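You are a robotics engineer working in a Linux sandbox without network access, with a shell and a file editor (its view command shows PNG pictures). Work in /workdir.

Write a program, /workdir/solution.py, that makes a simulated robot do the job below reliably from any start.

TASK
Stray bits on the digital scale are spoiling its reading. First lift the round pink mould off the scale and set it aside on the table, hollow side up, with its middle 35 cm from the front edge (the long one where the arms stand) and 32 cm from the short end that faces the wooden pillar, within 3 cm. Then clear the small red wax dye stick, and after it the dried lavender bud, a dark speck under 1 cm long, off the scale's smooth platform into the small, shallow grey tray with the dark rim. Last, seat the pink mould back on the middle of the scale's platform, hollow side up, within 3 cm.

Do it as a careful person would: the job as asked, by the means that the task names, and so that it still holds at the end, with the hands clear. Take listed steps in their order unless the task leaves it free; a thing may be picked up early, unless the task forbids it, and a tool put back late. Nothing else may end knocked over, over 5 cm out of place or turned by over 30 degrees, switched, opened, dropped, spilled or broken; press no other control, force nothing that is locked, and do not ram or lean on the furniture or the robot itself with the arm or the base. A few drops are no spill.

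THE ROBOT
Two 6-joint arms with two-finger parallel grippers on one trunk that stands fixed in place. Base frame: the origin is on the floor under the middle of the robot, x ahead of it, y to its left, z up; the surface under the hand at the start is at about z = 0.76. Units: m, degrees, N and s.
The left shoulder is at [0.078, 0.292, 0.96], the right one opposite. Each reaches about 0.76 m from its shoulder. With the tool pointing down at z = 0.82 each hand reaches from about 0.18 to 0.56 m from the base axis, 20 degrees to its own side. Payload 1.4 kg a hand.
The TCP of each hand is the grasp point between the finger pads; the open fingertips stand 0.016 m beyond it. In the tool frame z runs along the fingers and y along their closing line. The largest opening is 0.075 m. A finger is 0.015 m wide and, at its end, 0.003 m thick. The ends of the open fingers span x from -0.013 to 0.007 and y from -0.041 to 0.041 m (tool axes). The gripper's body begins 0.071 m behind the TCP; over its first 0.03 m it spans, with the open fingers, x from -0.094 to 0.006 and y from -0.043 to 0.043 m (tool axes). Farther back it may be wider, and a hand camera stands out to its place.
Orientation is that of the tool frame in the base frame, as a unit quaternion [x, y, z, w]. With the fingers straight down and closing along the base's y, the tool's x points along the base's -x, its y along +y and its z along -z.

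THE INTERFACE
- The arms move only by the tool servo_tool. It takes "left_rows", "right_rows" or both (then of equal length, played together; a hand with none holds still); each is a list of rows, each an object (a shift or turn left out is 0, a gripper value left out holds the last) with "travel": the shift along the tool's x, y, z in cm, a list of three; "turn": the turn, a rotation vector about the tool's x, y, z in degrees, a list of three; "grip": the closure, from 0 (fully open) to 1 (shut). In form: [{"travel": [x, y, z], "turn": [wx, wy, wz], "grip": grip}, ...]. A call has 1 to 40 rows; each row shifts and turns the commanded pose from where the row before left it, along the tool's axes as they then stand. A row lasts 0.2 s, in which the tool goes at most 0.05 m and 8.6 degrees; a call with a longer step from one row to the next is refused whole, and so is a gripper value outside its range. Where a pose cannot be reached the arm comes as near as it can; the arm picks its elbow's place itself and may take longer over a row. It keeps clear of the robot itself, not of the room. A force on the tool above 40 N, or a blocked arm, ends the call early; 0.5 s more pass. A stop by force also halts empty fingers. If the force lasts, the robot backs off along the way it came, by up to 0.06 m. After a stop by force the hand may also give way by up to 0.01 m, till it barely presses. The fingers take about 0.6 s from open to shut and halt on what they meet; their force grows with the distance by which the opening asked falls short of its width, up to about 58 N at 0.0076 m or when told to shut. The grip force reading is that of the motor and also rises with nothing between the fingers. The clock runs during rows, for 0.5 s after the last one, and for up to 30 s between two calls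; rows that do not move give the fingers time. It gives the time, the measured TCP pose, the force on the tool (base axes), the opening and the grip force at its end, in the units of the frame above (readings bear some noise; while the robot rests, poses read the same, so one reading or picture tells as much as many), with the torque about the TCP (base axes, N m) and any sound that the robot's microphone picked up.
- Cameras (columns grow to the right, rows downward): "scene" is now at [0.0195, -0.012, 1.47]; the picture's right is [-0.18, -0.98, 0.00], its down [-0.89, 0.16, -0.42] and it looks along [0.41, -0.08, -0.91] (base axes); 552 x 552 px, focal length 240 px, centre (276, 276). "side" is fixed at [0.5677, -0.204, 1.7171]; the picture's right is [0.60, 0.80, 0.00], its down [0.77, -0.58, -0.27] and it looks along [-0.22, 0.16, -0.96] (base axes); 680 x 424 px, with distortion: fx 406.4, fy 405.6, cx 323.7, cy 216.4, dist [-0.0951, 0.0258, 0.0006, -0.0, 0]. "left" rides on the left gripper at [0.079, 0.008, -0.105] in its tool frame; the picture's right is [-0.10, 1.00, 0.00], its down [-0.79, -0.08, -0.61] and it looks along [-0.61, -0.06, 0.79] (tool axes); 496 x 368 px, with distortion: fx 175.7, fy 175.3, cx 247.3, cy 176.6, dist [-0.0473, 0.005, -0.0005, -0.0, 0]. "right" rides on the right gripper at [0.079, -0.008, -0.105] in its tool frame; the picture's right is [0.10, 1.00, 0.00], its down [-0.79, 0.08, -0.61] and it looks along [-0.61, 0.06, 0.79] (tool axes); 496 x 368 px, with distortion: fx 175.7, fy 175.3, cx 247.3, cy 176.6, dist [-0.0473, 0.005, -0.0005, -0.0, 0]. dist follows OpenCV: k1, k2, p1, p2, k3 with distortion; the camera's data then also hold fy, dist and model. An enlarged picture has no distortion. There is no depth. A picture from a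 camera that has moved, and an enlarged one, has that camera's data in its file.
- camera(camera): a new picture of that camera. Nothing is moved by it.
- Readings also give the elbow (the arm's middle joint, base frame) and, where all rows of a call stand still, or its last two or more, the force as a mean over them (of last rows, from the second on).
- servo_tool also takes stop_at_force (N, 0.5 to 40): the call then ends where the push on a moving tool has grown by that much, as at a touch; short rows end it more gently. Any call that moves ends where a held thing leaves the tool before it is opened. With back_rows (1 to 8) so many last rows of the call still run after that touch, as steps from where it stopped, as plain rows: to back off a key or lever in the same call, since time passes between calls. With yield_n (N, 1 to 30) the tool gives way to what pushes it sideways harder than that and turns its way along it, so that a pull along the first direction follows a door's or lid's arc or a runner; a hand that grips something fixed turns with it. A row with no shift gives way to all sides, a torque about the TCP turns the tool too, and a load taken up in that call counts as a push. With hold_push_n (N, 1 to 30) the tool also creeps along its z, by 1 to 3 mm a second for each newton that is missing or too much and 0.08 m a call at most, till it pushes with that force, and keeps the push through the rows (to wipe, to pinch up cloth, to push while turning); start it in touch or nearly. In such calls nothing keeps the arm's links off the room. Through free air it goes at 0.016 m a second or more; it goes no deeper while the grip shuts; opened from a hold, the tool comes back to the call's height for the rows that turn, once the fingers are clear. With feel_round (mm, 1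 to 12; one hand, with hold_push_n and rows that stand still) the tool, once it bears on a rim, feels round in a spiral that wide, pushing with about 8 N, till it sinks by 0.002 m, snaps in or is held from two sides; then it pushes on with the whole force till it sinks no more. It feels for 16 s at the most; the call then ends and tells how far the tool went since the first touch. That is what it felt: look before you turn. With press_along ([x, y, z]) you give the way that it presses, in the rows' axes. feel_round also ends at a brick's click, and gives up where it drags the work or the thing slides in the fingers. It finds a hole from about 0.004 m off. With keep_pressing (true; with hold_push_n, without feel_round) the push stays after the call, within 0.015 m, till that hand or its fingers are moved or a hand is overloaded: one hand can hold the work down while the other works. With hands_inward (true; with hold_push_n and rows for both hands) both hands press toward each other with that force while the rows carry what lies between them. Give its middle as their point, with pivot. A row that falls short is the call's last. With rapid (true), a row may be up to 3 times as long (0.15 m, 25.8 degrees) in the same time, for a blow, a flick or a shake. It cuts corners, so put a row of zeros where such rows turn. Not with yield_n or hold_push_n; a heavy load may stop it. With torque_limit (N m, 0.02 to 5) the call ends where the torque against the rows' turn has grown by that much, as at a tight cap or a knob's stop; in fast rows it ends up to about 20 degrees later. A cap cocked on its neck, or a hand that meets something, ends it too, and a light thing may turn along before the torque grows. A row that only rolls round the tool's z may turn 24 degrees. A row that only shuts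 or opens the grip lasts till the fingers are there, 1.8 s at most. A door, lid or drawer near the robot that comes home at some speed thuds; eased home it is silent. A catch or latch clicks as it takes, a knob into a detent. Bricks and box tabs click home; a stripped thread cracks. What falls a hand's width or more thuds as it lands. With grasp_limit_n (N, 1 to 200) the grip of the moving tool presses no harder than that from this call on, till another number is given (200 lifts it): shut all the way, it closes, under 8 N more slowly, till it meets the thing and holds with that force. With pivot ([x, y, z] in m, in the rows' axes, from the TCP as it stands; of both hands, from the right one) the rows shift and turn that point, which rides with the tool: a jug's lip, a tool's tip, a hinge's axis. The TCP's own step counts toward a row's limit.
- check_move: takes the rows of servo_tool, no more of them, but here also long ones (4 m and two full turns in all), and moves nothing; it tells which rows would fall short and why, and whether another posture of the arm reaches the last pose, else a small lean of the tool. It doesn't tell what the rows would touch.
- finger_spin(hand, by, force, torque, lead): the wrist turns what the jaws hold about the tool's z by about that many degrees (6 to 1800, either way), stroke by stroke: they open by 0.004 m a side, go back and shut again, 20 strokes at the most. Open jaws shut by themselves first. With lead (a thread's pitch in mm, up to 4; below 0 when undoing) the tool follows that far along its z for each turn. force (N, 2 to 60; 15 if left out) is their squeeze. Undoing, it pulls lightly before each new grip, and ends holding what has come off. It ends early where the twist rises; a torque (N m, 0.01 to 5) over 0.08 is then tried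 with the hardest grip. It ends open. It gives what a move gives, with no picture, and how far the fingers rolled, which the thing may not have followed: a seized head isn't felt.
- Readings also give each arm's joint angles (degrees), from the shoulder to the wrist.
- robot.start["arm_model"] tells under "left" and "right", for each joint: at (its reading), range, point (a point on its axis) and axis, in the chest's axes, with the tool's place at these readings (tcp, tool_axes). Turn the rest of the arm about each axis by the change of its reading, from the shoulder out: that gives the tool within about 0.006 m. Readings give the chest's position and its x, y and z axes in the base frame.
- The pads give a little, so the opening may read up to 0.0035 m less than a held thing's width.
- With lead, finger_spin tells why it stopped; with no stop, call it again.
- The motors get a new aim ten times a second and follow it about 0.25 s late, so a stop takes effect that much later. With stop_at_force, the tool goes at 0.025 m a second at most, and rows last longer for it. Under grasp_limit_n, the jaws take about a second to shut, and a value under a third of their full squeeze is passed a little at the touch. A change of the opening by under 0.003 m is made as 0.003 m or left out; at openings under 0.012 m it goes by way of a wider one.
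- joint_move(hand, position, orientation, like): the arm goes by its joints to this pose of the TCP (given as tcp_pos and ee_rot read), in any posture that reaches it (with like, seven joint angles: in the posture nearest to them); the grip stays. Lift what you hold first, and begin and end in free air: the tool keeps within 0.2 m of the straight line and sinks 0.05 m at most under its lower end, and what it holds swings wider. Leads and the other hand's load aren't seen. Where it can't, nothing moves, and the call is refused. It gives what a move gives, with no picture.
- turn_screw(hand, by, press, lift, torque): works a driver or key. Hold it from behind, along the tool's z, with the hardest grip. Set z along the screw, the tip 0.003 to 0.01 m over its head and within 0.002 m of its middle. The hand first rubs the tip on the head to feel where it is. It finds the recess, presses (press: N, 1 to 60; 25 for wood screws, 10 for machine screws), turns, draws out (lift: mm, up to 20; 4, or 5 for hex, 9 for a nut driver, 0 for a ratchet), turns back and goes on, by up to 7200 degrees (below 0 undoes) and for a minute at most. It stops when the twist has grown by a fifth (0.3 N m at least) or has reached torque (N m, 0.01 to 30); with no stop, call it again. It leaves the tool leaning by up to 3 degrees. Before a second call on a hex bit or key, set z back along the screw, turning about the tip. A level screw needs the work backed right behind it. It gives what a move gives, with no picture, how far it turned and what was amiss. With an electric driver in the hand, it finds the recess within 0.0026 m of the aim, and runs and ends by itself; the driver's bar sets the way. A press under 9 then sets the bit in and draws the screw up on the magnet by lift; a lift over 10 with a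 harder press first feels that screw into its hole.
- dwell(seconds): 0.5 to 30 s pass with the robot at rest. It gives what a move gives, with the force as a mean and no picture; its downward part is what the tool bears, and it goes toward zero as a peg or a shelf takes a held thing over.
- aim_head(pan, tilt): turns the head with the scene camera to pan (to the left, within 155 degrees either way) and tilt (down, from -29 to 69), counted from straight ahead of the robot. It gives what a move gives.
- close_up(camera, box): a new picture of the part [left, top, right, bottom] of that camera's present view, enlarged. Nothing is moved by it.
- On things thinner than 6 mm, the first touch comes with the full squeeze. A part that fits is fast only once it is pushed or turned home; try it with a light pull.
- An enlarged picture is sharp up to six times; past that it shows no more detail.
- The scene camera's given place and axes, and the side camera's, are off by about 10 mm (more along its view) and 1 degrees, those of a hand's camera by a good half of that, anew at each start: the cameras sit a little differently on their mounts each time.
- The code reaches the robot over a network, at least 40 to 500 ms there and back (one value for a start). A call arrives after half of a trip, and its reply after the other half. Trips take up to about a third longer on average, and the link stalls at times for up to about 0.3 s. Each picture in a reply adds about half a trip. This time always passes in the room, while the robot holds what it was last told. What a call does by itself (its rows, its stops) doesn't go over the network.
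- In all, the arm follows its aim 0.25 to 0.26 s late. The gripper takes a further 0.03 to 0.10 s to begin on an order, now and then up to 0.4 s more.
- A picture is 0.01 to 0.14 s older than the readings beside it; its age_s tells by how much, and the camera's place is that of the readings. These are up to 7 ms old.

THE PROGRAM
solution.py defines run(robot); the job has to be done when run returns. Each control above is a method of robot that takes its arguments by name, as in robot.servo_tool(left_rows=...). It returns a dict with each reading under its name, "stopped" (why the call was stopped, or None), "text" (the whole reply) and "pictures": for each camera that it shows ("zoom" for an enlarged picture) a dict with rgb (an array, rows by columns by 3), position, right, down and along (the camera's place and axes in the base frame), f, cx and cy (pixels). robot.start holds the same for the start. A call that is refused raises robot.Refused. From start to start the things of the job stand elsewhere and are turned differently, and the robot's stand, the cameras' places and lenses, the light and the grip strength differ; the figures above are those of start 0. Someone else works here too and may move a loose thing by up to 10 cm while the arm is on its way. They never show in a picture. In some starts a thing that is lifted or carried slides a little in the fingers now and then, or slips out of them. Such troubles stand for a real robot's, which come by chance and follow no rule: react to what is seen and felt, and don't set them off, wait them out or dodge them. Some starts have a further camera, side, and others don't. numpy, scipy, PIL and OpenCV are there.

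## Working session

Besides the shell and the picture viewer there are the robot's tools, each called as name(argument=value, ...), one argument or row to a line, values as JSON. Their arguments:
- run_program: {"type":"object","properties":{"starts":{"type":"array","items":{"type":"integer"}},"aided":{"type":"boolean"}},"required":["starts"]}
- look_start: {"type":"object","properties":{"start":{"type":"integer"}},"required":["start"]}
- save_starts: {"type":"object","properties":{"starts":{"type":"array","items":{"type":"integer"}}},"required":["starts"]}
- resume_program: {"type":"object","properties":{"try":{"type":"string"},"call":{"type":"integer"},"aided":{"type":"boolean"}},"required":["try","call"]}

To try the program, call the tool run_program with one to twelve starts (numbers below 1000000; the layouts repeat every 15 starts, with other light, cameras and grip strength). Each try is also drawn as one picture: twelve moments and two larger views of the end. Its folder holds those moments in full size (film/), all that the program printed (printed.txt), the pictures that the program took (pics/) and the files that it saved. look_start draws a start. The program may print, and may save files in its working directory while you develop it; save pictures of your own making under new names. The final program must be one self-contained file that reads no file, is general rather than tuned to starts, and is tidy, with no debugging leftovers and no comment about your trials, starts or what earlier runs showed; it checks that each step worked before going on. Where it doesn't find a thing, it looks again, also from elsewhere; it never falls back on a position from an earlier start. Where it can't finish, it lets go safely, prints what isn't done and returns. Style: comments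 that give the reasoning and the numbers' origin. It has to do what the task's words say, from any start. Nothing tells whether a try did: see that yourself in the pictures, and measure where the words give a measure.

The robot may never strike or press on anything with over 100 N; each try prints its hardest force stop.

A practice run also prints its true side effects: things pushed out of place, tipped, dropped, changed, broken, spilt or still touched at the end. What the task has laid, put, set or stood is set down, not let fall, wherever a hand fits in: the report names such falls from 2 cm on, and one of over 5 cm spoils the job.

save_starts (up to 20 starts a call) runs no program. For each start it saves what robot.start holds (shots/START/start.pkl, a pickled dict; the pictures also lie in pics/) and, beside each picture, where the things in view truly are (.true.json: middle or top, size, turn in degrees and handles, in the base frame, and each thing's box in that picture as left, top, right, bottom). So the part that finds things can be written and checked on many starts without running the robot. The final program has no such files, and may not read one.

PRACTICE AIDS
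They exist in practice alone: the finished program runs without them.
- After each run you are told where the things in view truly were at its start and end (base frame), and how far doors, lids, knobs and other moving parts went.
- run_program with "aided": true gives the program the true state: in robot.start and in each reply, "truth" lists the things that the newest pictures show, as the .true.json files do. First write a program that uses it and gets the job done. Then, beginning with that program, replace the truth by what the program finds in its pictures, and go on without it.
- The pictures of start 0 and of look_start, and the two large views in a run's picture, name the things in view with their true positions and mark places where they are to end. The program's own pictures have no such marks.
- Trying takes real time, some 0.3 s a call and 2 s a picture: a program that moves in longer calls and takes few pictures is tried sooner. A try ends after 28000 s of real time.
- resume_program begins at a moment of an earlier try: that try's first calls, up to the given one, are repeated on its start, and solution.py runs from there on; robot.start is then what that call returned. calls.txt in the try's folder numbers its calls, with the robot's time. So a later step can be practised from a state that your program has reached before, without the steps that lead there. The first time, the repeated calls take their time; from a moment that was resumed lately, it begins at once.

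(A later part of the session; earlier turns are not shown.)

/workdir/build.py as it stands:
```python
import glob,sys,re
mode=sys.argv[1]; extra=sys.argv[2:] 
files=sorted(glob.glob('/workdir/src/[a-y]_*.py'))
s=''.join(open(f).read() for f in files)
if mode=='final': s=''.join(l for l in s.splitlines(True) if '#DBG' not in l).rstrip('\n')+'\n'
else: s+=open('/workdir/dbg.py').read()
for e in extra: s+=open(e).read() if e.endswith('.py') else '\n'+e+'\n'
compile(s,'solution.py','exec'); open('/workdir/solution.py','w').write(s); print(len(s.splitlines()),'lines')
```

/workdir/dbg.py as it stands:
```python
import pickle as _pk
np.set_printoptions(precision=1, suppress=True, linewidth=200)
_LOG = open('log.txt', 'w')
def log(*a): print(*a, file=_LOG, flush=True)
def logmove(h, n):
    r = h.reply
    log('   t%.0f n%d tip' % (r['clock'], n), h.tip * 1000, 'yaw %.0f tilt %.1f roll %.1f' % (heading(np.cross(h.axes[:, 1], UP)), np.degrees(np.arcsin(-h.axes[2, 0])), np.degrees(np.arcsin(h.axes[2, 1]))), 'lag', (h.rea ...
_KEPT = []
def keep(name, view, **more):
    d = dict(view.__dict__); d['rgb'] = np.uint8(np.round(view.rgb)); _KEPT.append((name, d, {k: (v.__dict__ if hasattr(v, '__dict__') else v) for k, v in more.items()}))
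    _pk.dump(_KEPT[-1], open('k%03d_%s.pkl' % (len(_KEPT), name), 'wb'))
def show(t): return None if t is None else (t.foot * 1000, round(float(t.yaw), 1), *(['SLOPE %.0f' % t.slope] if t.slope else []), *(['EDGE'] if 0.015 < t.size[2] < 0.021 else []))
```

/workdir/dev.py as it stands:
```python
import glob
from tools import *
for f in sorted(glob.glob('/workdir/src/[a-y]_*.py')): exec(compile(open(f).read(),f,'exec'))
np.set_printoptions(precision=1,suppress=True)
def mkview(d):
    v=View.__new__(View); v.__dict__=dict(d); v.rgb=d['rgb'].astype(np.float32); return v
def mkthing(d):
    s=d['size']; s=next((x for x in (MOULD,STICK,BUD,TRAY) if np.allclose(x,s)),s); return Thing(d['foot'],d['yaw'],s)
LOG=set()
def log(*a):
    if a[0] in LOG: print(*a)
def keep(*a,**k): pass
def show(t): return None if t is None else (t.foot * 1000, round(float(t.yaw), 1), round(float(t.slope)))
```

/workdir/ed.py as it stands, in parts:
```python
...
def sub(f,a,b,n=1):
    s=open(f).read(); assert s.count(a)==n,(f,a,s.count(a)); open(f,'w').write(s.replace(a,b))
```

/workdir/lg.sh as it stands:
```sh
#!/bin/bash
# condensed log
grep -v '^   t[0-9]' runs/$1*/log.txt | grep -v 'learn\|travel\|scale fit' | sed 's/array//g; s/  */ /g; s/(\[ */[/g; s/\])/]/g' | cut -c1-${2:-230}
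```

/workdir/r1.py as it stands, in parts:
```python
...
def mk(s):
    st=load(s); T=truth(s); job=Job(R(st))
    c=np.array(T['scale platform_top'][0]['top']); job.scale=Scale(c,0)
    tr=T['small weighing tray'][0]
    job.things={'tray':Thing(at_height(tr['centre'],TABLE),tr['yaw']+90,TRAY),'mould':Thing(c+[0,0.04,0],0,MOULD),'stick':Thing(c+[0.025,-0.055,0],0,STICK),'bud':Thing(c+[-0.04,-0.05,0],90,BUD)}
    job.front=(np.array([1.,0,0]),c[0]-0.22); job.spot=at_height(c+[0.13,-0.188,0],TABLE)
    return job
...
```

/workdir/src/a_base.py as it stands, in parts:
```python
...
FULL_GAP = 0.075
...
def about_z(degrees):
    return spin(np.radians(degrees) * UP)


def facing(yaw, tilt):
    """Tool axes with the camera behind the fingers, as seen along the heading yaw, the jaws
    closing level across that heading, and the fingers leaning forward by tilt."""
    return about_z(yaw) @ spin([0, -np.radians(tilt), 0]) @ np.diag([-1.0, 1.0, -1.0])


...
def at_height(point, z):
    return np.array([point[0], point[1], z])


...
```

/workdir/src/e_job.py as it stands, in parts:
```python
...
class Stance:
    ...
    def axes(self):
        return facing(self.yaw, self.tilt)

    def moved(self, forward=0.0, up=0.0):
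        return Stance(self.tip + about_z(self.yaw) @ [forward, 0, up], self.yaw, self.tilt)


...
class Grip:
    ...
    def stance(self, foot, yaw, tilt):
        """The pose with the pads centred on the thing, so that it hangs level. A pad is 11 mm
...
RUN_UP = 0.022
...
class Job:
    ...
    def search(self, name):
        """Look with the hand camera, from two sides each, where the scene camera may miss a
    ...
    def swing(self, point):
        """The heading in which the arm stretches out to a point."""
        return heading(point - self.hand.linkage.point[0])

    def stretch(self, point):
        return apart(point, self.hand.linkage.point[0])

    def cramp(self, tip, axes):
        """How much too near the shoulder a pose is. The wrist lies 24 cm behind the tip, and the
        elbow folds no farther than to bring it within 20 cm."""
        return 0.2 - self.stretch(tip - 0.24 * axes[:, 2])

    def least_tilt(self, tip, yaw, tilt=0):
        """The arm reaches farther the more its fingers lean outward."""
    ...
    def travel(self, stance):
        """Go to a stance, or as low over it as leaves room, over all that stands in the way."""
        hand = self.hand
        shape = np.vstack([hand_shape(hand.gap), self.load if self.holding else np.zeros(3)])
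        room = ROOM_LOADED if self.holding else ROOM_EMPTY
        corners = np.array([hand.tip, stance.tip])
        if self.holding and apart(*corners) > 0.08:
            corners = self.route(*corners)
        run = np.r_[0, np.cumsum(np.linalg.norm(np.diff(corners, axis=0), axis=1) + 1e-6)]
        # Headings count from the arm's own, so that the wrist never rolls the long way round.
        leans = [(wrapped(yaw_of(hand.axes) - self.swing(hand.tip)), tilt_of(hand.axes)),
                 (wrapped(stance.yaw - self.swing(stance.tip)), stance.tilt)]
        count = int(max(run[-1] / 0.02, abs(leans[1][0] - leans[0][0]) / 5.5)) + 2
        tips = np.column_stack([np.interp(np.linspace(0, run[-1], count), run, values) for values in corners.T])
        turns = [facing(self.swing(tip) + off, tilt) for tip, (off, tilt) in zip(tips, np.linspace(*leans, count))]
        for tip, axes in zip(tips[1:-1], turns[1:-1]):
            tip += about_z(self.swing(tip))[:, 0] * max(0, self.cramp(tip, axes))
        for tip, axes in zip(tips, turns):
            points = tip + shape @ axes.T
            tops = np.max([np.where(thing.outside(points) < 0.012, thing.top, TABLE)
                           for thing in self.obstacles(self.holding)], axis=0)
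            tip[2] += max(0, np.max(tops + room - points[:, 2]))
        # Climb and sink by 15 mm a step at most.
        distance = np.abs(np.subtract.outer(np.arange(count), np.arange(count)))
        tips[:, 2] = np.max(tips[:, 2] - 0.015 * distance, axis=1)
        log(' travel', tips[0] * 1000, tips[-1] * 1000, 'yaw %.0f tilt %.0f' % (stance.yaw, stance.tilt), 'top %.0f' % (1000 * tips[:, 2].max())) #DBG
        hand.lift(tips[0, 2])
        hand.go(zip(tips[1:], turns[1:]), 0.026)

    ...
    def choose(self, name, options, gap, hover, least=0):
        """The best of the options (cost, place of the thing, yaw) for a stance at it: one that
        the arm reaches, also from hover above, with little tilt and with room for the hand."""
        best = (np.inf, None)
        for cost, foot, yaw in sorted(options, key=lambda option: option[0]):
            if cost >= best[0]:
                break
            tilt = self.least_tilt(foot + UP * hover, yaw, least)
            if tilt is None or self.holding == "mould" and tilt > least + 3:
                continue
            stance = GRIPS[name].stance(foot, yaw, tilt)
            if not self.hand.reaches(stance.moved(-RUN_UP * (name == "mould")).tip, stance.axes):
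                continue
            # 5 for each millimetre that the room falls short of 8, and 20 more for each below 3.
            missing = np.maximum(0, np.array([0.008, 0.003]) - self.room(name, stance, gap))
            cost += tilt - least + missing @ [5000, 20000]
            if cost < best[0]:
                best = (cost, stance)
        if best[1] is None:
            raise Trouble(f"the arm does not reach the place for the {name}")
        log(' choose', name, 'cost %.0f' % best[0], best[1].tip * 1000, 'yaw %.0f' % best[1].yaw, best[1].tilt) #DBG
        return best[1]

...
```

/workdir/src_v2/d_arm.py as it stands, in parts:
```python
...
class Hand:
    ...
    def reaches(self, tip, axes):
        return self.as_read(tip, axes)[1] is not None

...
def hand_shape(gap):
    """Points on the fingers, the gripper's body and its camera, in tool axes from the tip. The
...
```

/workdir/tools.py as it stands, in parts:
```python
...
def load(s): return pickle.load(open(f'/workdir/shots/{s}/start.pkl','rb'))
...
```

```bash
cd /workdir && cat > env3.py <<'E'
import json,re,itertools
from dev import *
o=json.load(open('runs/017_start0/env.json'))
base=np.array([0.06,-0.3,0]); Q=np.arange(0.45,0.0,-0.002)
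P=[];S=[]
for sw,off,tilt,z,t in o:
    m=re.search(r'row (\d+): ([^;]*);',t); S.append(0.38-0.01*(int(m.group(1))-2))
    ax=facing(sw+off,tilt)
    P.append(np.array([at_height(base+about_z(sw)[:,0]*q,z) for q in Q])[:,None]+hand_shape(FULL_GAP)@ax.T)
P=np.array(P);S=np.array(S); rad=np.linalg.norm((P-base)[...,:2],axis=-1)
res=[]
for R,X,Z,Y,Z2 in itertools.product((0.055,0.065,0.075),(0.17,0.175),(0.86,0.88,0.9),(-0.25,-0.22,-0.19),(0.94,0.96)):
    hit=((rad<R)|((P[...,0]<X)&((P[...,2]<Z)|((P[...,1]>Y)&(P[...,2]<Z2))))).any(-1)
    D=(Q[hit.argmax(1)]-S)*1000; res.append((np.percentile(D,[0,5,50,95,100]),R,X,Z,Y,Z2))
for r in sorted([r for r in res if r[0][0]>=11],key=lambda r:r[0][2])[:10]: print(r)
res=[]
for R,X,Z in itertools.product((0.055,0.065,0.075),(0.17,0.175),(0.86,0.88,0.9,0.91,0.92,0.93)):
    hit=((rad<R)|((P[...,0]<X)&((P[...,2]<Z)))).any(-1)
    D=(Q[hit.argmax(1)]-S)*1000; print(np.percentile(D,[0,5,50,95,100]),R,X,Z)
E
python env3.py
```

```text
[-12.  -10.   12.   68.6 208. ] 0.055 0.17 0.86
[-12. -10.  18. 126. 220.] 0.055 0.17 0.88
[-12. -10.  26. 131. 220.] 0.055 0.17 0.9
[ -4.    8.   46.  169.2 228. ] 0.055 0.17 0.91
[ -4.    8.   52.  178.6 228. ] 0.055 0.17 0.92
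[ -4.    8.   52.  181.2 228. ] 0.055 0.17 0.93
[-12.  -10.   16.   71.2 210. ] 0.055 0.175 0.86
[-12.  -10.   24.  132.6 220. ] 0.055 0.175 0.88
[-12.  -10.   30.  137.6 220. ] 0.055 0.175 0.9
[ -4.    8.   54.  179.2 230. ] 0.055 0.175 0.91
[ -4.   12.2  56.  186.6 230. ] 0.055 0.175 0.92
[ -4.   12.2  56.  189.8 230. ] 0.055 0.175 0.93
[ -2.    2.   14.   68.6 208. ] 0.065 0.17 0.86
[ -2.   2.  18. 126. 220.] 0.065 0.17 0.88
[ -2.   2.  28. 131. 220.] 0.065 0.17 0.9
[  6.   12.   46.  169.2 228. ] 0.065 0.17 0.91
[  6.   12.   52.  178.6 228. ] 0.065 0.17 0.92
[  6.   12.   52.  181.2 228. ] 0.065 0.17 0.93
[ -2.    2.   18.   71.2 210. ] 0.065 0.175 0.86
[ -2.    2.   24.  132.6 220. ] 0.065 0.175 0.88
[ -2.    2.   34.  137.6 220. ] 0.065 0.175 0.9
[  6.   18.   54.  179.2 230. ] 0.065 0.175 0.91
[  6.   18.   56.  186.6 230. ] 0.065 0.175 0.92
[  6.   18.   56.  189.8 230. ] 0.065 0.175 0.93
[  2.    7.4  16.   68.6 208. ] 0.075 0.17 0.86
[  8.   13.4  20.  126.  220. ] 0.075 0.17 0.88
[  8.  14.  28. 131. 220.] 0.075 0.17 0.9
[ 12.   16.   46.  169.2 228. ] 0.075 0.17 0.91
[ 12.   16.   52.  178.6 228. ] 0.075 0.17 0.92
[ 12.   16.   52.  181.2 228. ] 0.075 0.17 0.93
[  6.   14.   20.   71.2 210. ] 0.075 0.175 0.86
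[  8.   14.   28.  132.6 220. ] 0.075 0.175 0.88
[  8.   14.   34.  137.6 220. ] 0.075 0.175 0.9
[ 16.   20.   54.  179.2 230. ] 0.075 0.175 0.91
[ 16.   20.   56.  186.6 230. ] 0.075 0.175 0.92
[ 16.   20.   56.  189.8 230. ] 0.075 0.175 0.93
```

```bash
cd /workdir && cat >> env3.py <<'E'
print('slab')
for X1,X2,Z1,Z2 in ((0.175,0.14,0.88,0.92),(0.175,0.135,0.88,0.92),(0.175,0.135,0.86,0.93),(0.175,0.14,0.86,0.93)):
    hit=(P[...,0]<np.interp(P[...,2],[Z1,Z2],[X1,X2])).any(-1)
    D=(Q[hit.argmax(1)]-S)*1000; print(np.percentile(D,[0,5,50,95,100]),X1,X2,Z1,Z2)
    for tip,y,t in (((218,-326,876),4,5.5),((238.5,-192,824),34,14),((252,-130,779),41,23),((244.5,-182,860),35,19)):
        p=np.array(tip)/1000+hand_shape(FULL_GAP)@facing(y,t).T; print('   %.0f'%(1000*np.max(np.interp(p[:,2],[Z1,Z2],[X1,X2])-p[:,0])),end='')
    print()
E
python env3.py | sed -n '/slab/,$p'; python - <<'E'
import sys; sys.path.insert(0,'/workdir')
from r1 import *
print([tuple(np.round(mk(s).scale.middle[:2]*1000).astype(int).tolist()) for s in range(15)])
E
```

```text
slab
[ 18.   22.   62.  204.4 320. ] 0.175 0.14 0.88 0.92
   29   21   37   12
[ 18.   20.   58.  197.4 312. ] 0.175 0.135 0.88 0.92
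   24   19   37   7
[ 18.  20.  56. 195. 312.] 0.175 0.135 0.86 0.93
   24   16   30   7
[ 18.   20.   60.  202.6 320. ] 0.175 0.14 0.86 0.93
   29   19   31   12
[(400, 118), (350, 68), (400, 118), (350, 118), (400, 18), (400, 68), (350, 118), (400, 68), (450, 18), (450, 68), (400, 68), (400, 68), (400, 18), (400, 68), (400, 68)]
```

```bash
cd /workdir && cat ed.py; python - <<'E'
from ed import *
sub(J,'''    def cramp(self, tip, axes):
        """How much too near the shoulder a pose is. The wrist lies 24 cm behind the tip, and the
        elbow folds no farther than to bring it within 20 cm."""
        return 0.2 - self.stretch(tip - 0.24 * axes[:, 2])

''','')
sub(J,'''            tip += about_z(self.swing(tip))[:, 0] * max(0, self.cramp(tip, axes))
''','''            tip[0] += max(0, cramp(tip, axes) + 0.005)
''')
sub(J,'''            if not self.hand.reaches(stance.moved(-RUN_UP * (name == "mould")).tip, stance.axes):
                continue
''','''            nearest = stance.moved(-RUN_UP * (name == "mould"))
            if cramp(nearest.tip, nearest.axes) > 0 or not self.hand.reaches(nearest.tip, nearest.axes):
                continue
''')
s=open(D).read()
s+='''

def cramp(tip, axes):
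    """How much too near the robot's own body the hand would be. As check_move shows, the robot
    keeps it ahead of x = 0.165 beside its base and ahead of x = 0.13 beside its shoulder."""
    points = tip + hand_shape(FULL_GAP) @ axes.T
    return np.max(np.interp(points[:, 2], (0.86, 0.93), (0.165, 0.13)) - points[:, 0])
'''
open(D,'w').write(s)
E
python build.py dev drop.py "DROPS['mould']=[('edge',-8,22),None,None,('edge',-8,22)]"
```

```text
A,B,C,D,J,M=['/workdir/src/'+x for x in ('a_base.py','b_see.py','c_see2.py','d_arm.py','e_job.py','y_main.py')]
def sub(f,a,b,n=1):
    s=open(f).read(); assert s.count(a)==n,(f,a,s.count(a)); open(f,'w').write(s.replace(a,b))
1729 lines
```

run_program(
  starts=[0,1,3,9],
  aided=true,
)

```text
start 0: the program ran to its end; ended at 382 s after 207 calls; force stops 0; side effects: none; picture: runs/018_start0/film.png
truly, at the start (base frame, m): seven-petal silicone mould middle [0.4, 0.158, 0.812], turned -90.0 degrees; white desk top top [0.39, -0.2, 0.76], turned -90.0 degrees; wax dye stick middle [0.425, 0.063, 0.807], turned -90.0 degrees; small weighing tray top [0.415, -0.13, 0.763], turned -131.0 degrees; scale platform top [0.4, 0.118, 0.801], turned -90.0 degrees; digital scale middle [0.4, 0.102, 0.78], turned 0.0 degrees; tare button middle [0.35, 0.004, 0.783], slid to -0.0 (shut 0.0, open 0.002); scale power button middle [0.456, 0.005, 0.784], slid to -0.0 (shut 0.0, open 0.002); small weighing tray middle [0.415, -0.13, 0.766], turned -131.0 degrees; steel tray middle [0.625, 0.235, 0.769], turned -90.0 degrees; lockable drawer middle [0.344, -0.017, 0.64], slid to 0.0 (shut 0.0, open 0.33); large fresh five-petal wax flower middle [0.65, 0.285, 0.778], turned -90.0 degrees; five-petal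 silicone mould middle [0.65, 0.285, 0.777], turned -90.0 degrees; wax rose middle [0.55, 0.415, 0.775], turned -90.0 degrees; wax dye stick middle [0.693, 0.053, 0.77], turned -87.0 degrees; blue hand fan rotor middle [0.659, -0.165, 0.803], turned to 0.0 degrees (shut 0.0, open 360.0)
truly, at the end (base frame, m): seven-petal silicone mould middle [0.402, 0.121, 0.812], turned -94.0 degrees; white desk top top [0.39, -0.2, 0.76], turned -90.0 degrees; wax dye stick middle [0.414, -0.132, 0.77], turned -127.0 degrees; small weighing tray top [0.408, -0.133, 0.763], turned -133.0 degrees; dried lavender bud middle [0.413, -0.166, 0.765], turned -134.0 degrees; scale platform top [0.4, 0.118, 0.801], turned -90.0 degrees; wax rose middle [0.55, 0.415, 0.775], turned -90.0 degrees; wax blossom middle [0.485, 0.661, 0.767], turned -95.0 degrees; wax pumpkin middle [0.482, 0.699, 0.771], turned -102.0 degrees; wax star middle [0.536, 0.656, 0.765], turned -93.0 degrees; digital scale middle [0.4, 0.102, 0.78], turned 0.0 degrees; wax daisy middle [0.486, 0.741, 0.765], turned -84.0 degrees; wax medallion middle [0.537, 0.71, 0.766], turned -99.0 degrees; wax bear middle [0.588, 0.662, 0.77], turned -79.0 degrees; drawer key middle [0.672, 0.465, 0.762], turned -70.0 degrees; large fresh five-petal wax flower middle [0.65, 0.285, 0.778], turned -90.0 degrees
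truly, parts that move: tare button slides from 0 (shut) to 2 (open) mm: -0 at the start, -0 to -0 on the way, -0 at the end; scale power button slides from 0 (shut) to 2 (open) mm: -0 at the start, -0 to -0 on the way, -0 at the end; lockable drawer slides from 0 (shut) to 330 (open) mm: 0 at the start, 0 to 0 on the way, 0 at the end; blue hand fan rotor turns from 0 (shut) to 360 (open) degrees: 0 at the start, 0 to 0 on the way, 0 at the end; black hand fan rotor turns from 0 (shut) to 360 (open) degrees: 0 at the start, 0 to 0 on the way, 0 at the end
Looking again, as dropped on purpose.
All is done.

start 1: the program ran to its end; ended at 341 s after 171 calls; force stops 0; side effects: mould pink tipped; picture: runs/018_start1/film.png
truly, at the start (base frame, m): seven-petal silicone mould middle [0.35, 0.108, 0.812], turned -90.0 degrees; white desk top top [0.34, -0.25, 0.76], turned -90.0 degrees; wax dye stick middle [0.375, 0.013, 0.807], turned -90.0 degrees; small weighing tray top [0.258, -0.11, 0.763], turned -86.0 degrees; scale platform top [0.35, 0.068, 0.801], turned -90.0 degrees; scale power button middle [0.406, -0.045, 0.784], slid to -0.0 (shut 0.0, open 0.002); tare button middle [0.3, -0.046, 0.783], slid to -0.0 (shut 0.0, open 0.002); small weighing tray middle [0.258, -0.11, 0.766], turned -86.0 degrees; digital scale middle [0.35, 0.052, 0.78], turned 0.0 degrees; blue hand fan middle [0.611, -0.254, 0.792], turned -87.0 degrees; blue hand fan button middle [0.611, -0.263, 0.808], slid to -0.0 (shut 0.0, open 0.002); black hand fan rotor middle [0.662, -0.209, 0.844], turned to 0.0 degrees (shut 0.0, open 360.0); modelling tool middle [0.619, -0.079, 0.77], turned -84.0 degrees; black hand fan button middle [0.652, -0.252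, 0.829], slid to -0.0 (shut 0.0, open 0.002); black hand fan middle [0.651, -0.258, 0.831], turned -103.0 degrees; slotted basket middle [0.631, -0.288, 0.795], turned -90.0 degrees
truly, at the end (base frame, m): seven-petal silicone mould middle [0.265, 0.101, 0.797], turned -93.0 degrees; white desk top top [0.34, -0.25, 0.76], turned -90.0 degrees; wax dye stick middle [0.375, 0.013, 0.807], turned -90.0 degrees; small weighing tray top [0.258, -0.11, 0.763], turned -86.0 degrees; dried lavender bud middle [0.31, 0.018, 0.802], turned -90.0 degrees; scale platform top [0.35, 0.068, 0.801], turned -90.0 degrees; wax rose middle [0.5, 0.365, 0.775], turned -90.0 degrees; wax blossom middle [0.435, 0.611, 0.767], turned -95.0 degrees; wax pumpkin middle [0.432, 0.649, 0.771], turned -102.0 degrees; wax star middle [0.486, 0.606, 0.765], turned -93.0 degrees; wax daisy middle [0.436, 0.691, 0.765], turned -84.0 degrees; wax medallion middle [0.487, 0.66, 0.766], turned -99.0 degrees; wax bear middle [0.538, 0.612, 0.77], turned -79.0 degrees; wax peony middle [0.536, 0.653, 0.77], turned -110.0 degrees; small wax daisy middle [0.479, 0.699, 0.765], turned -96.0 degrees; drawer key middle [0.621, 0.415, 0.762], turned -70.0 degrees
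truly, parts that move: scale power button slides from 0 (shut) to 2 (open) mm: -0 at the start, -0 to -0 on the way, -0 at the end; tare button slides from 0 (shut) to 2 (open) mm: -0 at the start, -0 to -0 on the way, -0 at the end; blue hand fan button slides from 0 (shut) to 2 (open) mm: -0 at the start, -0 to -0 on the way, -0 at the end; black hand fan rotor turns from 0 (shut) to 360 (open) degrees: 0 at the start, 0 to 0 on the way, 0 at the end; black hand fan button slides from 0 (shut) to 2 (open) mm: -0 at the start, -0 to -0 on the way, -0 at the end
Looking again, as dropped on purpose.
Looking again, as the mould is not where it was.
Looking again, as the mould is not where it was.
Looking again, as the mould is not where it was.
Looking again, as the mould is not where it was.
Looking again, as the mould is not where it was.
Looking again, as the mould is not where it was.
Looking again, as the mould is not where it was.
Giving up, as eight tries were not enough. Not done: set the mould aside; clear the stick into the tray; clear the bud into the tray; seat the mould on the scale; see that stick and bud have stayed in the tray.

start 3: the program ran to its end; ended at 322 s after 201 calls; force stops 0; side effects: none; picture: runs/018_start3/film.png
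truly, at the start (base frame, m): seven-petal silicone mould middle [0.35, 0.158, 0.812], turned -90.0 degrees; white desk top top [0.34, -0.2, 0.76], turned -90.0 degrees; wax dye stick middle [0.375, 0.063, 0.807], turned -90.0 degrees; small weighing tray top [0.456, -0.185, 0.763], turned -153.0 degrees; scale platform top [0.35, 0.118, 0.801], turned -90.0 degrees; digital scale middle [0.35, 0.102, 0.78], turned 0.0 degrees; small weighing tray middle [0.456, -0.185, 0.766], turned -153.0 degrees; scale power button middle [0.406, 0.005, 0.784], slid to -0.0 (shut 0.0, open 0.002); tare button middle [0.3, 0.004, 0.783], slid to -0.0 (shut 0.0, open 0.002); steel tray middle [0.575, 0.235, 0.769], turned -90.0 degrees; blue hand fan rotor middle [0.609, -0.165, 0.803], turned to 0.0 degrees (shut 0.0, open 360.0); blue hand fan middle [0.611, -0.204, 0.792], turned -87.0 degrees; large fresh five-petal wax flower middle [0.6, 0.285, 0.778], turned -90.0 degrees; five-petal silicone mould middle [0.6, 0.285, 0.777], turned -90.0 degrees; stick box middle [0.609, -0.277, 0.775], turned -90.0 degrees; small five-petal silicone mould middle [0.609, -0.308, 0.798], turned -90.0 degrees
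truly, at the end (base frame, m): seven-petal silicone mould middle [0.351, 0.12, 0.812], turned -87.0 degrees; white desk top top [0.34, -0.2, 0.76], turned -90.0 degrees; wax dye stick middle [0.459, -0.197, 0.77], turned -153.0 degrees; small weighing tray top [0.457, -0.187, 0.763], turned -153.0 degrees; dried lavender bud middle [0.449, -0.15, 0.765], turned 117.0 degrees; scale platform top [0.35, 0.118, 0.801], turned -90.0 degrees; wax rose middle [0.5, 0.415, 0.775], turned -90.0 degrees; wax blossom middle [0.435, 0.661, 0.767], turned -95.0 degrees; wax pumpkin middle [0.432, 0.699, 0.771], turned -102.0 degrees; wax star middle [0.486, 0.656, 0.765], turned -93.0 degrees; drawer key middle [0.622, 0.465, 0.762], turned -70.0 degrees; wax bear middle [0.538, 0.662, 0.77], turned -79.0 degrees; wax medallion middle [0.487, 0.71, 0.766], turned -99.0 degrees; wax daisy middle [0.436, 0.741, 0.765], turned -84.0 degrees; large fresh five-petal wax flower middle [0.6, 0.285, 0.778], turned -90.0 degrees; five-petal silicone mould middle [0.6, 0.285, 0.777], turned -90.0 degrees
truly, parts that move: scale power button slides from 0 (shut) to 2 (open) mm: -0 at the start, -0 to -0 on the way, -0 at the end; tare button slides from 0 (shut) to 2 (open) mm: -0 at the start, -0 to -0 on the way, -0 at the end; blue hand fan rotor turns from 0 (shut) to 360 (open) degrees: 0 at the start, 0 to 0 on the way, 0 at the end; black hand fan rotor turns from 0 (shut) to 360 (open) degrees: 0 at the start, 0 to 0 on the way, 0 at the end; blue hand fan button slides from 0 (shut) to 2 (open) mm: -0 at the start, -0 to -0 on the way, -0 at the end; black hand fan button slides from 0 (shut) to 2 (open) mm: -0 at the start, -0 to -0 on the way, -0 at the end
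Looking again, as dropped on purpose.
All is done.

start 9: the program ran to its end; ended at 341 s after 251 calls; force stops 0; side effects: none; picture: runs/018_start9/film.png
truly, at the start (base frame, m): seven-petal silicone mould middle [0.45, 0.108, 0.812], turned -90.0 degrees; white desk top top [0.44, -0.25, 0.76], turned -90.0 degrees; wax dye stick middle [0.475, 0.013, 0.807], turned -90.0 degrees; small weighing tray top [0.459, -0.277, 0.763], turned -100.0 degrees; scale platform top [0.45, 0.068, 0.801], turned -90.0 degrees; small weighing tray middle [0.459, -0.277, 0.766], turned -100.0 degrees; tare button middle [0.4, -0.046, 0.783], slid to -0.0 (shut 0.0, open 0.002); scale power button middle [0.506, -0.045, 0.784], slid to -0.0 (shut 0.0, open 0.002); digital scale middle [0.45, 0.052, 0.78], turned 0.0 degrees; lockable drawer middle [0.394, -0.067, 0.64], slid to 0.0 (shut 0.0, open 0.33); blue hand fan rotor middle [0.709, -0.215, 0.803], turned to 0.0 degrees (shut 0.0, open 360.0); blue hand fan button middle [0.711, -0.263, 0.808], slid to -0.0 (shut 0.0, open 0.002); blue hand fan middle [0.711, -0.254, 0.792], turned -87.0 degrees; wax blossom middle [0.535, 0.611, 0.767], turned -95.0 degrees; wax rose middle [0.6, 0.365, 0.775], turned -90.0 degrees; wax pumpkin middle [0.532, 0.649, 0.771], turned -102.0 degrees
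truly, at the end (base frame, m): seven-petal silicone mould middle [0.451, 0.066, 0.812], turned -91.0 degrees; white desk top top [0.44, -0.25, 0.76], turned -90.0 degrees; wax dye stick middle [0.468, -0.274, 0.77], turned -102.0 degrees; small weighing tray top [0.46, -0.281, 0.763], turned -99.0 degrees; dried lavender bud middle [0.424, -0.294, 0.765], turned 177.0 degrees; scale platform top [0.455, 0.072, 0.801], turned -90.0 degrees; small weighing tray middle [0.46, -0.281, 0.766], turned -99.0 degrees; wax rose middle [0.6, 0.365, 0.775], turned -90.0 degrees; wax pumpkin middle [0.532, 0.649, 0.771], turned -102.0 degrees; wax daisy middle [0.536, 0.691, 0.765], turned -84.0 degrees; wax bear middle [0.638, 0.612, 0.77], turned -79.0 degrees; drawer lock middle [0.246, -0.07, 0.712], turned to -0.0 degrees (shut 0.0, open 90.0); small wax daisy middle [0.579, 0.699, 0.765], turned -96.0 degrees; wax leaf middle [0.536, 0.738, 0.765], turned -103.0 degrees; wax peony middle [0.636, 0.653, 0.77], turned -110.0 degrees; digital scale middle [0.455, 0.057, 0.78], turned 0.0 degrees
truly, parts that move: tare button slides from 0 (shut) to 2 (open) mm: -0 at the start, -0 to -0 on the way, -0 at the end; scale power button slides from 0 (shut) to 2 (open) mm: -0 at the start, -0 to -0 on the way, -0 at the end; lockable drawer slides from 0 (shut) to 330 (open) mm: 0 at the start, 0 to 0 on the way, 0 at the end; blue hand fan rotor turns from 0 (shut) to 360 (open) degrees: 0 at the start, 0 to 0 on the way, 0 at the end; blue hand fan button slides from 0 (shut) to 2 (open) mm: -0 at the start, -0 to -0 on the way, -0 at the end; drawer lock turns from 0 (shut) to 90 (open) degrees: -0 at the start, -0 to -0 on the way, -0 at the end; black hand fan button slides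 from 0 (shut) to 2 (open) mm: -0 at the start, -0 to -0 on the way, -0 at the end; black hand fan rotor turns from 0 (shut) to 360 (open) degrees: 0 at the start, 0 to 0 on the way, 0 at the end
Looking again, as dropped on purpose.
All is done.
```

```bash
cd /workdir && ./lg.sh 018_start1 200 | sed -n '8,60p'; echo; ./lg.sh 018_start9 200 | sed -n '8,70p'; grep -c "out of reach" runs/018*/log.txt
```

```text
== set the mould aside
 choose mould cost 0 [ 461.2 -123.8 766. ] yaw 24 0
 choose mould cost 9 [334.8 103.5 807. ] yaw 56 9
 inspect mould ([336.5, 111.8, 803.5], 0.0) was ([338.8, 109.4, 801. ], 0.0)
 neighbour stick ([363. , 16.8, 801. ], 0.7) was ([365.1, 14.4, 801. ], 0.5)
 neighbour bud ([297. , 20.8, 801. ], 90.6) was ([298.4, 18.5, 801. ], 88.3)
 inspect mould ([335.3, 111.6, 801.6], 0.0) was ([336.5, 112.3, 801. ], 0.0)
 neighbour stick ([362.4, 17. , 801. ], 0.8) was ([363. , 16.8, 801. ], 0.7)
 neighbour bud ([296.2, 20.9, 801. ], 90.6) was ([297. , 20.8, 801. ], 90.6)
 inspect mould ([334.8, 111.2, 801.3], 0.0) was ([335.4, 111.8, 801. ], 0.0)
 choose mould cost 0 [ 463.5 -122.8 766. ] yaw 24 9
 route [-5.9 34.9] [-135.1 10.3] [-134. -109.7] [ 18.6 -408.4] [ 125.5 -192.8]
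DROP mould at [-77.2 27.6 31.2] off 5
TROUBLE dropped on purpose
SURVEY {'tray': ([246. , -109.1, 760. ], 4.9), 'mould': ([253.1, 101.1, 787.7], -179.1, 'SLOPE 73'), 'stick': ([365.1, 14.4, 801. ], 0.5), 'bud': ([298.4, 18.3, 801. ], 90.5)} marks 0
 choose mould cost 0 [ 461.2 -123.8 766. ] yaw 24 0
 choose mould cost 330 [256.1 100.3 793.7] yaw -195 27
 inspect mould ([244.5, 100.1, 792.4], 179.7, 'SLOPE 57') was ([253.1, 101.1, 787.7], -179.1, 'SLOPE 73')
 inspect mould None was ([238.4, 102.1, 785.9], 179.7, 'SLOPE 57')
TROUBLE the mould is not where it was
SURVEY {'tray': ([246. , -109.2, 760. ], 5.2), 'mould': ([253.1, 101.1, 787.7], -179.2, 'SLOPE 73'), 'stick': ([365. , 14.4, 801. ], 0.5), 'bud': ([298.4, 18.3, 801. ], 90.6)} marks 0
 choose mould cost 0 [ 461.2 -123.8 766. ] yaw 24 0
 choose mould cost 330 [256.1 100.3 793.7] yaw -195 27
 inspect mould ([244.6, 100.4, 792.6], -179.9, 'SLOPE 57') was ([253.1, 101.1, 787.7], -179.2, 'SLOPE 73')
 inspect mould ([245.6, 101.8, 791.8], -178.9, 'SLOPE 43') was ([238.3, 102.5, 786. ], -179.9, 'SLOPE 57')
 inspect mould None was ([234. , 104.4, 782.3], -178.9, 'SLOPE 43')
TROUBLE the mould is not where it was
SURVEY {'tray': ([246. , -109.1, 760. ], 5.0), 'mould': ([253.1, 101.1, 787.7], -179.1, 'SLOPE 73'), 'stick': ([365. , 14.4, 801. ], 0.5), 'bud': ([298.4, 18.3, 801. ], 90.5)} marks 0
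 choose mould cost 0 [ 461.2 -123.8 766. ] yaw 24 0
 choose mould cost 330 [256.1 100.3 793.7] yaw -195 27
 inspect mould ([245. , 100.5, 793. ], -179.9, 'SLOPE 57') was ([253.1, 101.1, 787.7], -179.1, 'SLOPE 73')
 inspect mould None was ([238.2, 102.7, 785.9], -179.9, 'SLOPE 57')
TROUBLE the mould is not where it was
SURVEY {'tray': ([246. , -109.3, 760. ], 5.0), 'mould': ([253. , 101.1, 787.7], -179.1, 'SLOPE 73'), 'stick': ([365.1, 14.4, 801. ], 0.5), 'bud': ([298.4, 18.3, 801. ], 90.5)} marks 0
 choose mould cost 0 [ 461.2 -123.8 766. ] yaw 24 0
 choose mould cost 330 [256.1 100.3 793.7] yaw -195 27
 inspect mould ([243.9, 100.3, 792.2], 179.8, 'SLOPE 57') was ([253. , 101.1, 787.7], -179.1, 'SLOPE 73')
 inspect mould None was ([237.8, 102.3, 785.9], 179.8, 'SLOPE 57')
TROUBLE the mould is not where it was
SURVEY {'tray': ([246. , -109.2, 760. ], 5.1), 'mould': ([253.1, 101.1, 787.7], -179.2, 'SLOPE 73'), 'stick': ([365. , 14.4, 801. ], 0.5), 'bud': ([298.4, 18.3, 801. ], 90.5)} marks 0
 choose mould cost 0 [ 461.2 -123.8 766. ] yaw 24 0
 choose mould cost 330 [256.1 100.3 793.7] yaw -195 27
 inspect mould ([244. , 100.2, 792.2], 179.9, 'SLOPE 57') was ([253.1, 101.1, 787.7], -179.2, 'SLOPE 73')
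 inspect mould ([245.9, 101.7, 791.2], -179.0, 'SLOPE 44') was ([238. , 102.2, 785.9], 179.9, 'SLOPE 57')
 inspect mould None was ([235.3, 104.2, 782.4], -179.0, 'SLOPE 44')
TROUBLE the mould is not where it was
SURVEY {'tray': ([246. , -109.3, 760. ], 4.9), 'mould': ([253. , 101.1, 787.7], -179.2, 'SLOPE 73'), 'stick': ([365. , 14.4, 801. ], 0.5), 'bud': ([298.4, 18.3, 801. ], 90.5)} marks 0
 choose mould cost 0 [ 461.2 -123.8 766. ] yaw 24 0
 choose mould cost 330 [256.1 100.3 793.7] yaw -195 27
 inspect mould ([244.8, 100.3, 793. ], 179.8, 'SLOPE 57') was ([253. , 101.1, 787.7], -179.2, 'SLOPE 73')
 inspect mould ([245.1, 101.3, 790.3], -178.9, 'SLOPE 43') was ([238. , 102.6, 785.9], 179.8, 'SLOPE 57')
 inspect mould None was ([235.5, 103.4, 782.4], -178.9, 'SLOPE 43')
TROUBLE the mould is not where it was

== set the mould aside
 choose mould cost 18 [ 560.7 -146.9 766. ] yaw 17 18
 choose mould cost 9 [440.2 83.9 807. ] yaw 45 27
 inspect mould ([439.9, 89.2, 804.6], 0.0) was ([442.5, 86.2, 801. ], 0.0)
 neighbour stick ([464.5, -5.8, 801. ], 179.4) was ([467. , -9.2, 801. ], 179.2)
 neighbour bud ([398.6, -0.3, 801. ], 87.4) was ([400.2, -4. , 801. ], 88.1)
 inspect mould ([438.8, 89.3, 801.3], 0.0) was ([440.9, 90.2, 801. ], 0.0)
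 neighbour stick ([463.3, -5.4, 801. ], 179.4) was ([464.5, -5.8, 801. ], 179.4)
 neighbour bud ([397.6, 0.3, 801. ], 88.7) was ([398.6, -0.3, 801. ], 87.4)
 inspect mould ([441.8, 90.5, 800.5], 0.0) was ([439. , 89.5, 801. ], 0.0)
 choose mould cost 0 [ 562.5 -146.3 766. ] yaw 17 27
 route [-0.3 42. ] [-134.8 13.2] [-136.8 -136.7] [ -77.6 -197.5] [ 121.7 -193.1]
DROP mould at [-73.4 27.6 31.2] off 2
TROUBLE dropped on purpose
SURVEY {'tray': ([443.5, -299.2, 760. ], -10.9), 'mould': ([376.2, 77.4, 801. ], 0.0), 'stick': ([466.7, -9.2, 801. ], 179.2), 'bud': ([400.1, -3.9, 801. ], 89.1)} marks 1
 choose mould cost 18 [ 560.7 -146.9 766. ] yaw 17 18
 choose mould cost 0 [372.9 73.6 807. ] yaw 50 18
 inspect mould ([426.6, 55.4, 801.7], 0.0) was ([376.2, 77.4, 801. ], 0.0)
 neighbour stick ([464.3, -7.2, 801. ], 179.5) was ([466.7, -9.2, 801. ], 179.2)
 neighbour bud ([398.5, -1.9, 801. ], 87.6) was ([400.1, -3.9, 801. ], 89.1)
 choose mould cost 10 [422.6 53.3 807. ] yaw 29 18
 inspect mould ([429.2, 53.9, 801.5], 0.0) was ([427. , 55.7, 801. ], 0.0)
 neighbour stick ([466. , -9.3, 801. ], 179.1) was ([464.3, -7.2, 801. ], 179.5)
 neighbour bud ([400.3, -3.2, 801. ], 89.0) was ([398.5, -1.9, 801. ], 87.6)
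 inspect mould ([428.6, 54.3, 800.6], 0.0) was ([429.4, 54.1, 801. ], 0.0)
 neighbour stick ([466.1, -8.7, 801. ], 179.1) was ([466. , -9.3, 801. ], 179.1)
 neighbour bud ([400.3, -2.8, 801. ], 90.4) was ([400.3, -3.2, 801. ], 89.0)
 inspect mould ([426.7, 54.5, 801.2], 0.0) was ([428.3, 54.1, 801. ], 0.0)
 choose mould cost 0 [ 560.7 -146.9 766. ] yaw 17 18
 route [-17.1 4.3] [-45.2 -17.9] [-135.6 -46.8] [-107.6 -197.1] [ 119.9 -193.7]
 set down True [ 1.4 0.5 -1.2]
SURVEY {'tray': ([443.5, -299.1, 760. ], -10.8), 'mould': ([566.9, -147.2, 760. ], 0.0), 'stick': ([466.8, -9.1, 801. ], 179.2), 'bud': ([400.2, -3.9, 801. ], 87.8)} marks 1
== clear the stick into the tray
 choose stick cost 21 [ 442.8 -293.9 765. ] yaw -11 0
 choose stick cost 20 [462. -9.1 803. ] yaw 359 18
 inspect stick ([467.4, -6.5, 799.5], 179.3) was ([466.8, -9.1, 801. ], 179.2)
 neighbour bud ([400.1, -1. , 801. ], 89.0) was ([400.2, -3.9, 801. ], 87.8)
 inspect stick ([465.2, -6.2, 800.9], 179.2) was ([466.6, -6.6, 801. ], 179.3)
 neighbour bud ([399.8, -0.5, 801. ], 88.4) was ([400.1, -1. , 801. ], 89.0)
 choose stick cost 21 [ 445.7 -294.5 765. ] yaw -11 18
 route [ 18.1 -54.1] [-15.6 -48.3] [-135.6 -46.8] [-107.2 -167.1] [ 4.9 -341.3]
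 inspect tray ([446.5, -297.2, 760. ], -8.9) was ([443.5, -299.1, 760. ], -10.8)
 choose stick cost 21 [ 448.5 -292.5 765. ] yaw -9 18
 set down True [ 1.5 0.1 -2.1]
SURVEY {'tray': ([444.5, -297.5, 760. ], -8.7), 'mould': ([566.9, -147.2, 760. ], 0.0), 'stick': ([455.4, -295.8, 763. ], 171.6), 'bud': ([400.2, -3.9, 801. ], 88.8)} marks 1
== clear the bud into the tray
 choose bud cost 3 [400.1 -9.7 801. ] yaw 89 3
 inspect bud ([398.8, -1.4, 801. ], 89.4) was ([400.2, -3.9, 801. ], 88.8)
 inspect bud ([399.2, 0.6, 801. ], 86.3) was ([398.8, -1.4, 801. ], 89.4)
 inspect bud None was ([399.2, 0.6, 801. ], 86.3)
 choose bud cost 60 [ 404.6 -301.5 763. ] yaw -9 3
 route [-41.8 -50.6] [-105.6 -47.1] [ -36.2 -348.3]
 inspect tray ([446.5, -303.1, 760. ], -4.6) was ([444.5, -297.5, 760. ], -8.7)
 inspect stick None was ([455.4, -295.8, 763. ], 171.6)
 choose bud cost 37 [ 412.6 -314.4 763. ] yaw -5 3
 set down True [-1. -0.2 -1.9]
SURVEY {'tray': ([445.9, -300.9, 760. ], -10.0), 'mould': ([567. , -147.2, 760. ], 0.0), 'stick': ([456.8, -296.6, 763. ], 167.8), 'bud': ([409.2, -314.9, 763. ], 168.5)} marks 1
== seat the mould on the scale
 choose mould cost 21 [437.6 43.9 807. ] yaw 42 21
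 choose mould cost 0 [ 562.8 -148.5 766. ] yaw 17 21
 inspect mould ([567.4, -143.6, 757.2], 0.0) was ([567. , -147.2, 760. ], 0.0)
 inspect mould ([565.9, -144.1, 758.7], 0.0) was ([566.1, -144.1, 760. ], 0.0)
 inspect mould ([568.3, -143. , 758.2], 0.0) was ([564.8, -144.4, 760. ], 0.0)
runs/018_start0/log.txt:0
runs/018_start1/log.txt:0
runs/018_start3/log.txt:0
runs/018_start9/log.txt:0
```

```bash
cd /workdir && tail -42 runs/018_start9/log.txt | cut -c1-200; grep -n -A14 "inspect bud (\[399.2" runs/018_start9/log.txt | cut -c1-200
```

```text
   t301 n1 tip [437.5  42.8 864.9] yaw 43 tilt 24.9 roll 0.6 lag [1.  1.5 6.9] el 60 Fz -0.6 gap 75.1 0.1 
  inspect mould (array([452.3,  61.9, 801.5]), 0.0) was (array([455.5,  58.6, 801. ]), 0.0)
  learn [-0.  -0.  -0.5] [0. 0. 0.] -> error [ -9.7 -23.6  -3.7] [-1.2 -0.3  3.6]
   t302 n2 tip [436.2  44.7 855. ] yaw 42 tilt 25.0 roll 0.6 lag [ 2.2  2.1 12.1] el 61 Fz 2.2 gap 75.1 0.0 
   t303 n2 tip [434.5  45.2 842.7] yaw 43 tilt 25.0 roll 0.6 lag [ 2.2  2.6 11.3] el 64 Fz 2.5 gap 75.1 0.1 
   t304 n1 tip [432.9  43.8 833.9] yaw 42 tilt 24.0 roll 0.2 lag [1.3 1.4 7.8] el 64 Fz 1.1 gap 75.1 0.1 
   t305 n1 tip [432.9  44.  831.3] yaw 42 tilt 23.9 roll 0.2 lag [0.9 0.9 8.2] el 64 Fz -0.1 gap 75.1 0.1 
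  inspect mould (array([451.1,  61. , 801.6]), 0.0) was (array([452.5,  62.2, 801. ]), 0.0)
  learn [-0.  -0.  -0.6] [0. 0. 0.] -> error [ -9.8 -23.8  -3.7] [-1.1 -0.2  3.6]
   t307 n2 tip [434.2  46.2 824.1] yaw 42 tilt 24.3 roll 0.2 lag [ 2.5  3.2 12.2] el 64 Fz 2.7 gap 75.1 0.0 
   t307 n1 tip [432.5  44.5 815. ] yaw 42 tilt 24.1 roll 0.1 lag [ 1.9  2.7 10.6] el 66 Fz 2.6 gap 75.1 0.1 
   t308 n1 tip [432.9  44.9 813.5] yaw 42 tilt 24.2 roll 0.2 lag [ 2.3  3.3 12.1] el 66 Fz 1.6 gap 75.1 0.1 
   t309 n1 tip [431.9  43.9 810.3] yaw 42 tilt 24.1 roll -0.2 lag [ 1.5  2.8 11.8] el 67 Fz 1.2 gap 75.1 0.0 
   t310 n1 tip [432.8  44.1 806.6] yaw 42 tilt 24.1 roll -0.1 lag [ 2.   3.  11.1] el 67 Fz 1.3 gap 75.1 0.0 
  inspect mould (array([453.5,  63.3, 800.2]), 0.0) was (array([451.6,  61.4, 801. ]), 0.0)
  learn [0.  0.  0.8] [0. 0. 0.] -> error [ -9.8 -23.9  -3.5] [-1.2 -0.2  3.6]
   t312 n1 tip [435.3  47.2 802.8] yaw 42 tilt 24.0 roll -0.1 lag [0.2 2.  7.2] el 66 Fz -0.1 gap 75.1 0.2 
   t312 n1 tip [440.5  51.2 807.7] yaw 42 tilt 24.0 roll -0.1 lag [0.9 1.9 8.5] el 62 Fz -1.2 gap 75.1 0.0 
   t313 n1 tip [445.4  56.5 806.9] yaw 42 tilt 24.2 roll -0.1 lag [1.4 3.1 8. ] el 58 Fz 0.3 gap 75.1 0.0 
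   t314 n1 tip [448.4  59.9 806.6] yaw 42 tilt 24.1 roll -0.1 lag [0.6 3.3 7.7] el 55 Fz 0.0 gap 75.1 0.0 
   t315 n1 tip [449.2  59.5 806.7] yaw 42 tilt 24.2 roll 0.1 lag [1.4 2.9 7.8] el 55 Fz 0.6 gap 66.2 16.5 
 choose mould cost 0 [438.   44.3 807. ] yaw 42 24
 travel [449.2  59.5 826.8] [438.   44.3 826.8] yaw 42 tilt 24 top 827
   t317 n3 tip [444.9  55.6 818.5] yaw 42 tilt 22.4 roll -0.3 lag [-2.9 -1.  -3.5] el 52 Fz -1.9 gap 65.3 17.2 
   t318 n2 tip [445.6  55.4 828.8] yaw 42 tilt 22.4 roll -0.3 lag [-2.2 -1.3 -4.5] el 50 Fz -2.5 gap 65.3 16.9 
   t319 n2 tip [433.7  43.3 817.5] yaw 43 tilt 22.4 roll 0.4 lag [-4.3 -0.9 -9.3] el 62 Fz -1.1 gap 65.3 18.0 
   t320 n1 tip [437.2  44.9 814.7] yaw 42 tilt 23.4 roll 0.4 lag [-3.4  0.1 -7. ] el 63 Fz -0.6 gap 65.3 17.0 
   t320 n1 tip [437.5  44.3 811.3] yaw 42 tilt 23.5 roll 0.4 lag [-3.6 -0.1 -6.5] el 64 Fz -0.3 gap 65.3 17.1 
   t321 n1 tip [438.2  44.7 808.6] yaw 42 tilt 24.0 roll 0.3 lag [-3.3  0.3 -6.3] el 65 Fz -2.4 gap 65.3 17.4 
   t322 n1 tip [438.4  43.8 807.8] yaw 42 tilt 24.0 roll 0.3 lag [-3.  -0.4 -4.1] el 65 Fz 0.3 gap 65.3 16.7 
   t323 n1 tip [438.4  43.8 807.5] yaw 42 tilt 24.0 roll 0.3 lag [-3.  -0.3 -1.4] el 65 Fz 0.0 gap 65.3 17.0 
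   t324 n1 tip [437.7  45.  807.1] yaw 42 tilt 24.1 roll 0.2 lag [-3.7  0.9  1.2] el 65 Fz 3.5 gap 65.3 16.5 
   t325 n1 tip [438.   44.1 807.7] yaw 42 tilt 24.2 roll 0.3 lag [-3.3 -0.  -5.7] el 65 Fz -2.4 gap 65.3 17.2 
 set down True [-0.  -0.2  0.7]
   t326 n1 tip [439.   44.7 808.3] yaw 42 tilt 24.4 roll 0.4 lag [-2.3  0.6 -5.1] el 66 Fz -0.1 gap 75.1 0.1 
   t327 n3 tip [424.3  30.9 823.6] yaw 42 tilt 24.6 roll 0.3 lag [-0.9  1.6 -5.1] el 74 Fz -0.4 gap 75.1 0.1 
   t328 n2 tip [422.1  28.5 835.2] yaw 42 tilt 24.2 roll 0.2 lag [-3.1 -0.9 -9.9] el 73 Fz -3.1 gap 75.1 0.0 
 travel [422.1  28.5 858. ] [ 205. -450.  915.] yaw -30 tilt 0 top 915
   t329 n3 tip [423.7  28.1 863.6] yaw 42 tilt 24.5 roll 0.3 lag [-1.5 -1.4 -7.1] el 69 Fz -3.0 gap 75.1 0.1 
   t336 n29 tip [ 212.5 -452.1  910.1] yaw -30 tilt -0.1 roll 0.4 lag [ 7.5 -2.1 -4.9] el 119 Fz 0.8 gap 75.1 0.2 
SURVEY {'tray': (array([ 445.9, -301.1,  760. ]), -10.3), 'mould': (array([443.2,  44.6, 801. ]), 0.0), 'stick': (array([ 456.8, -296.6,  763. ]), 167.8), 'bud': (array([ 409.1, -315. ,  763. ]), 169.
== see that stick and bud have stayed in the tray
```

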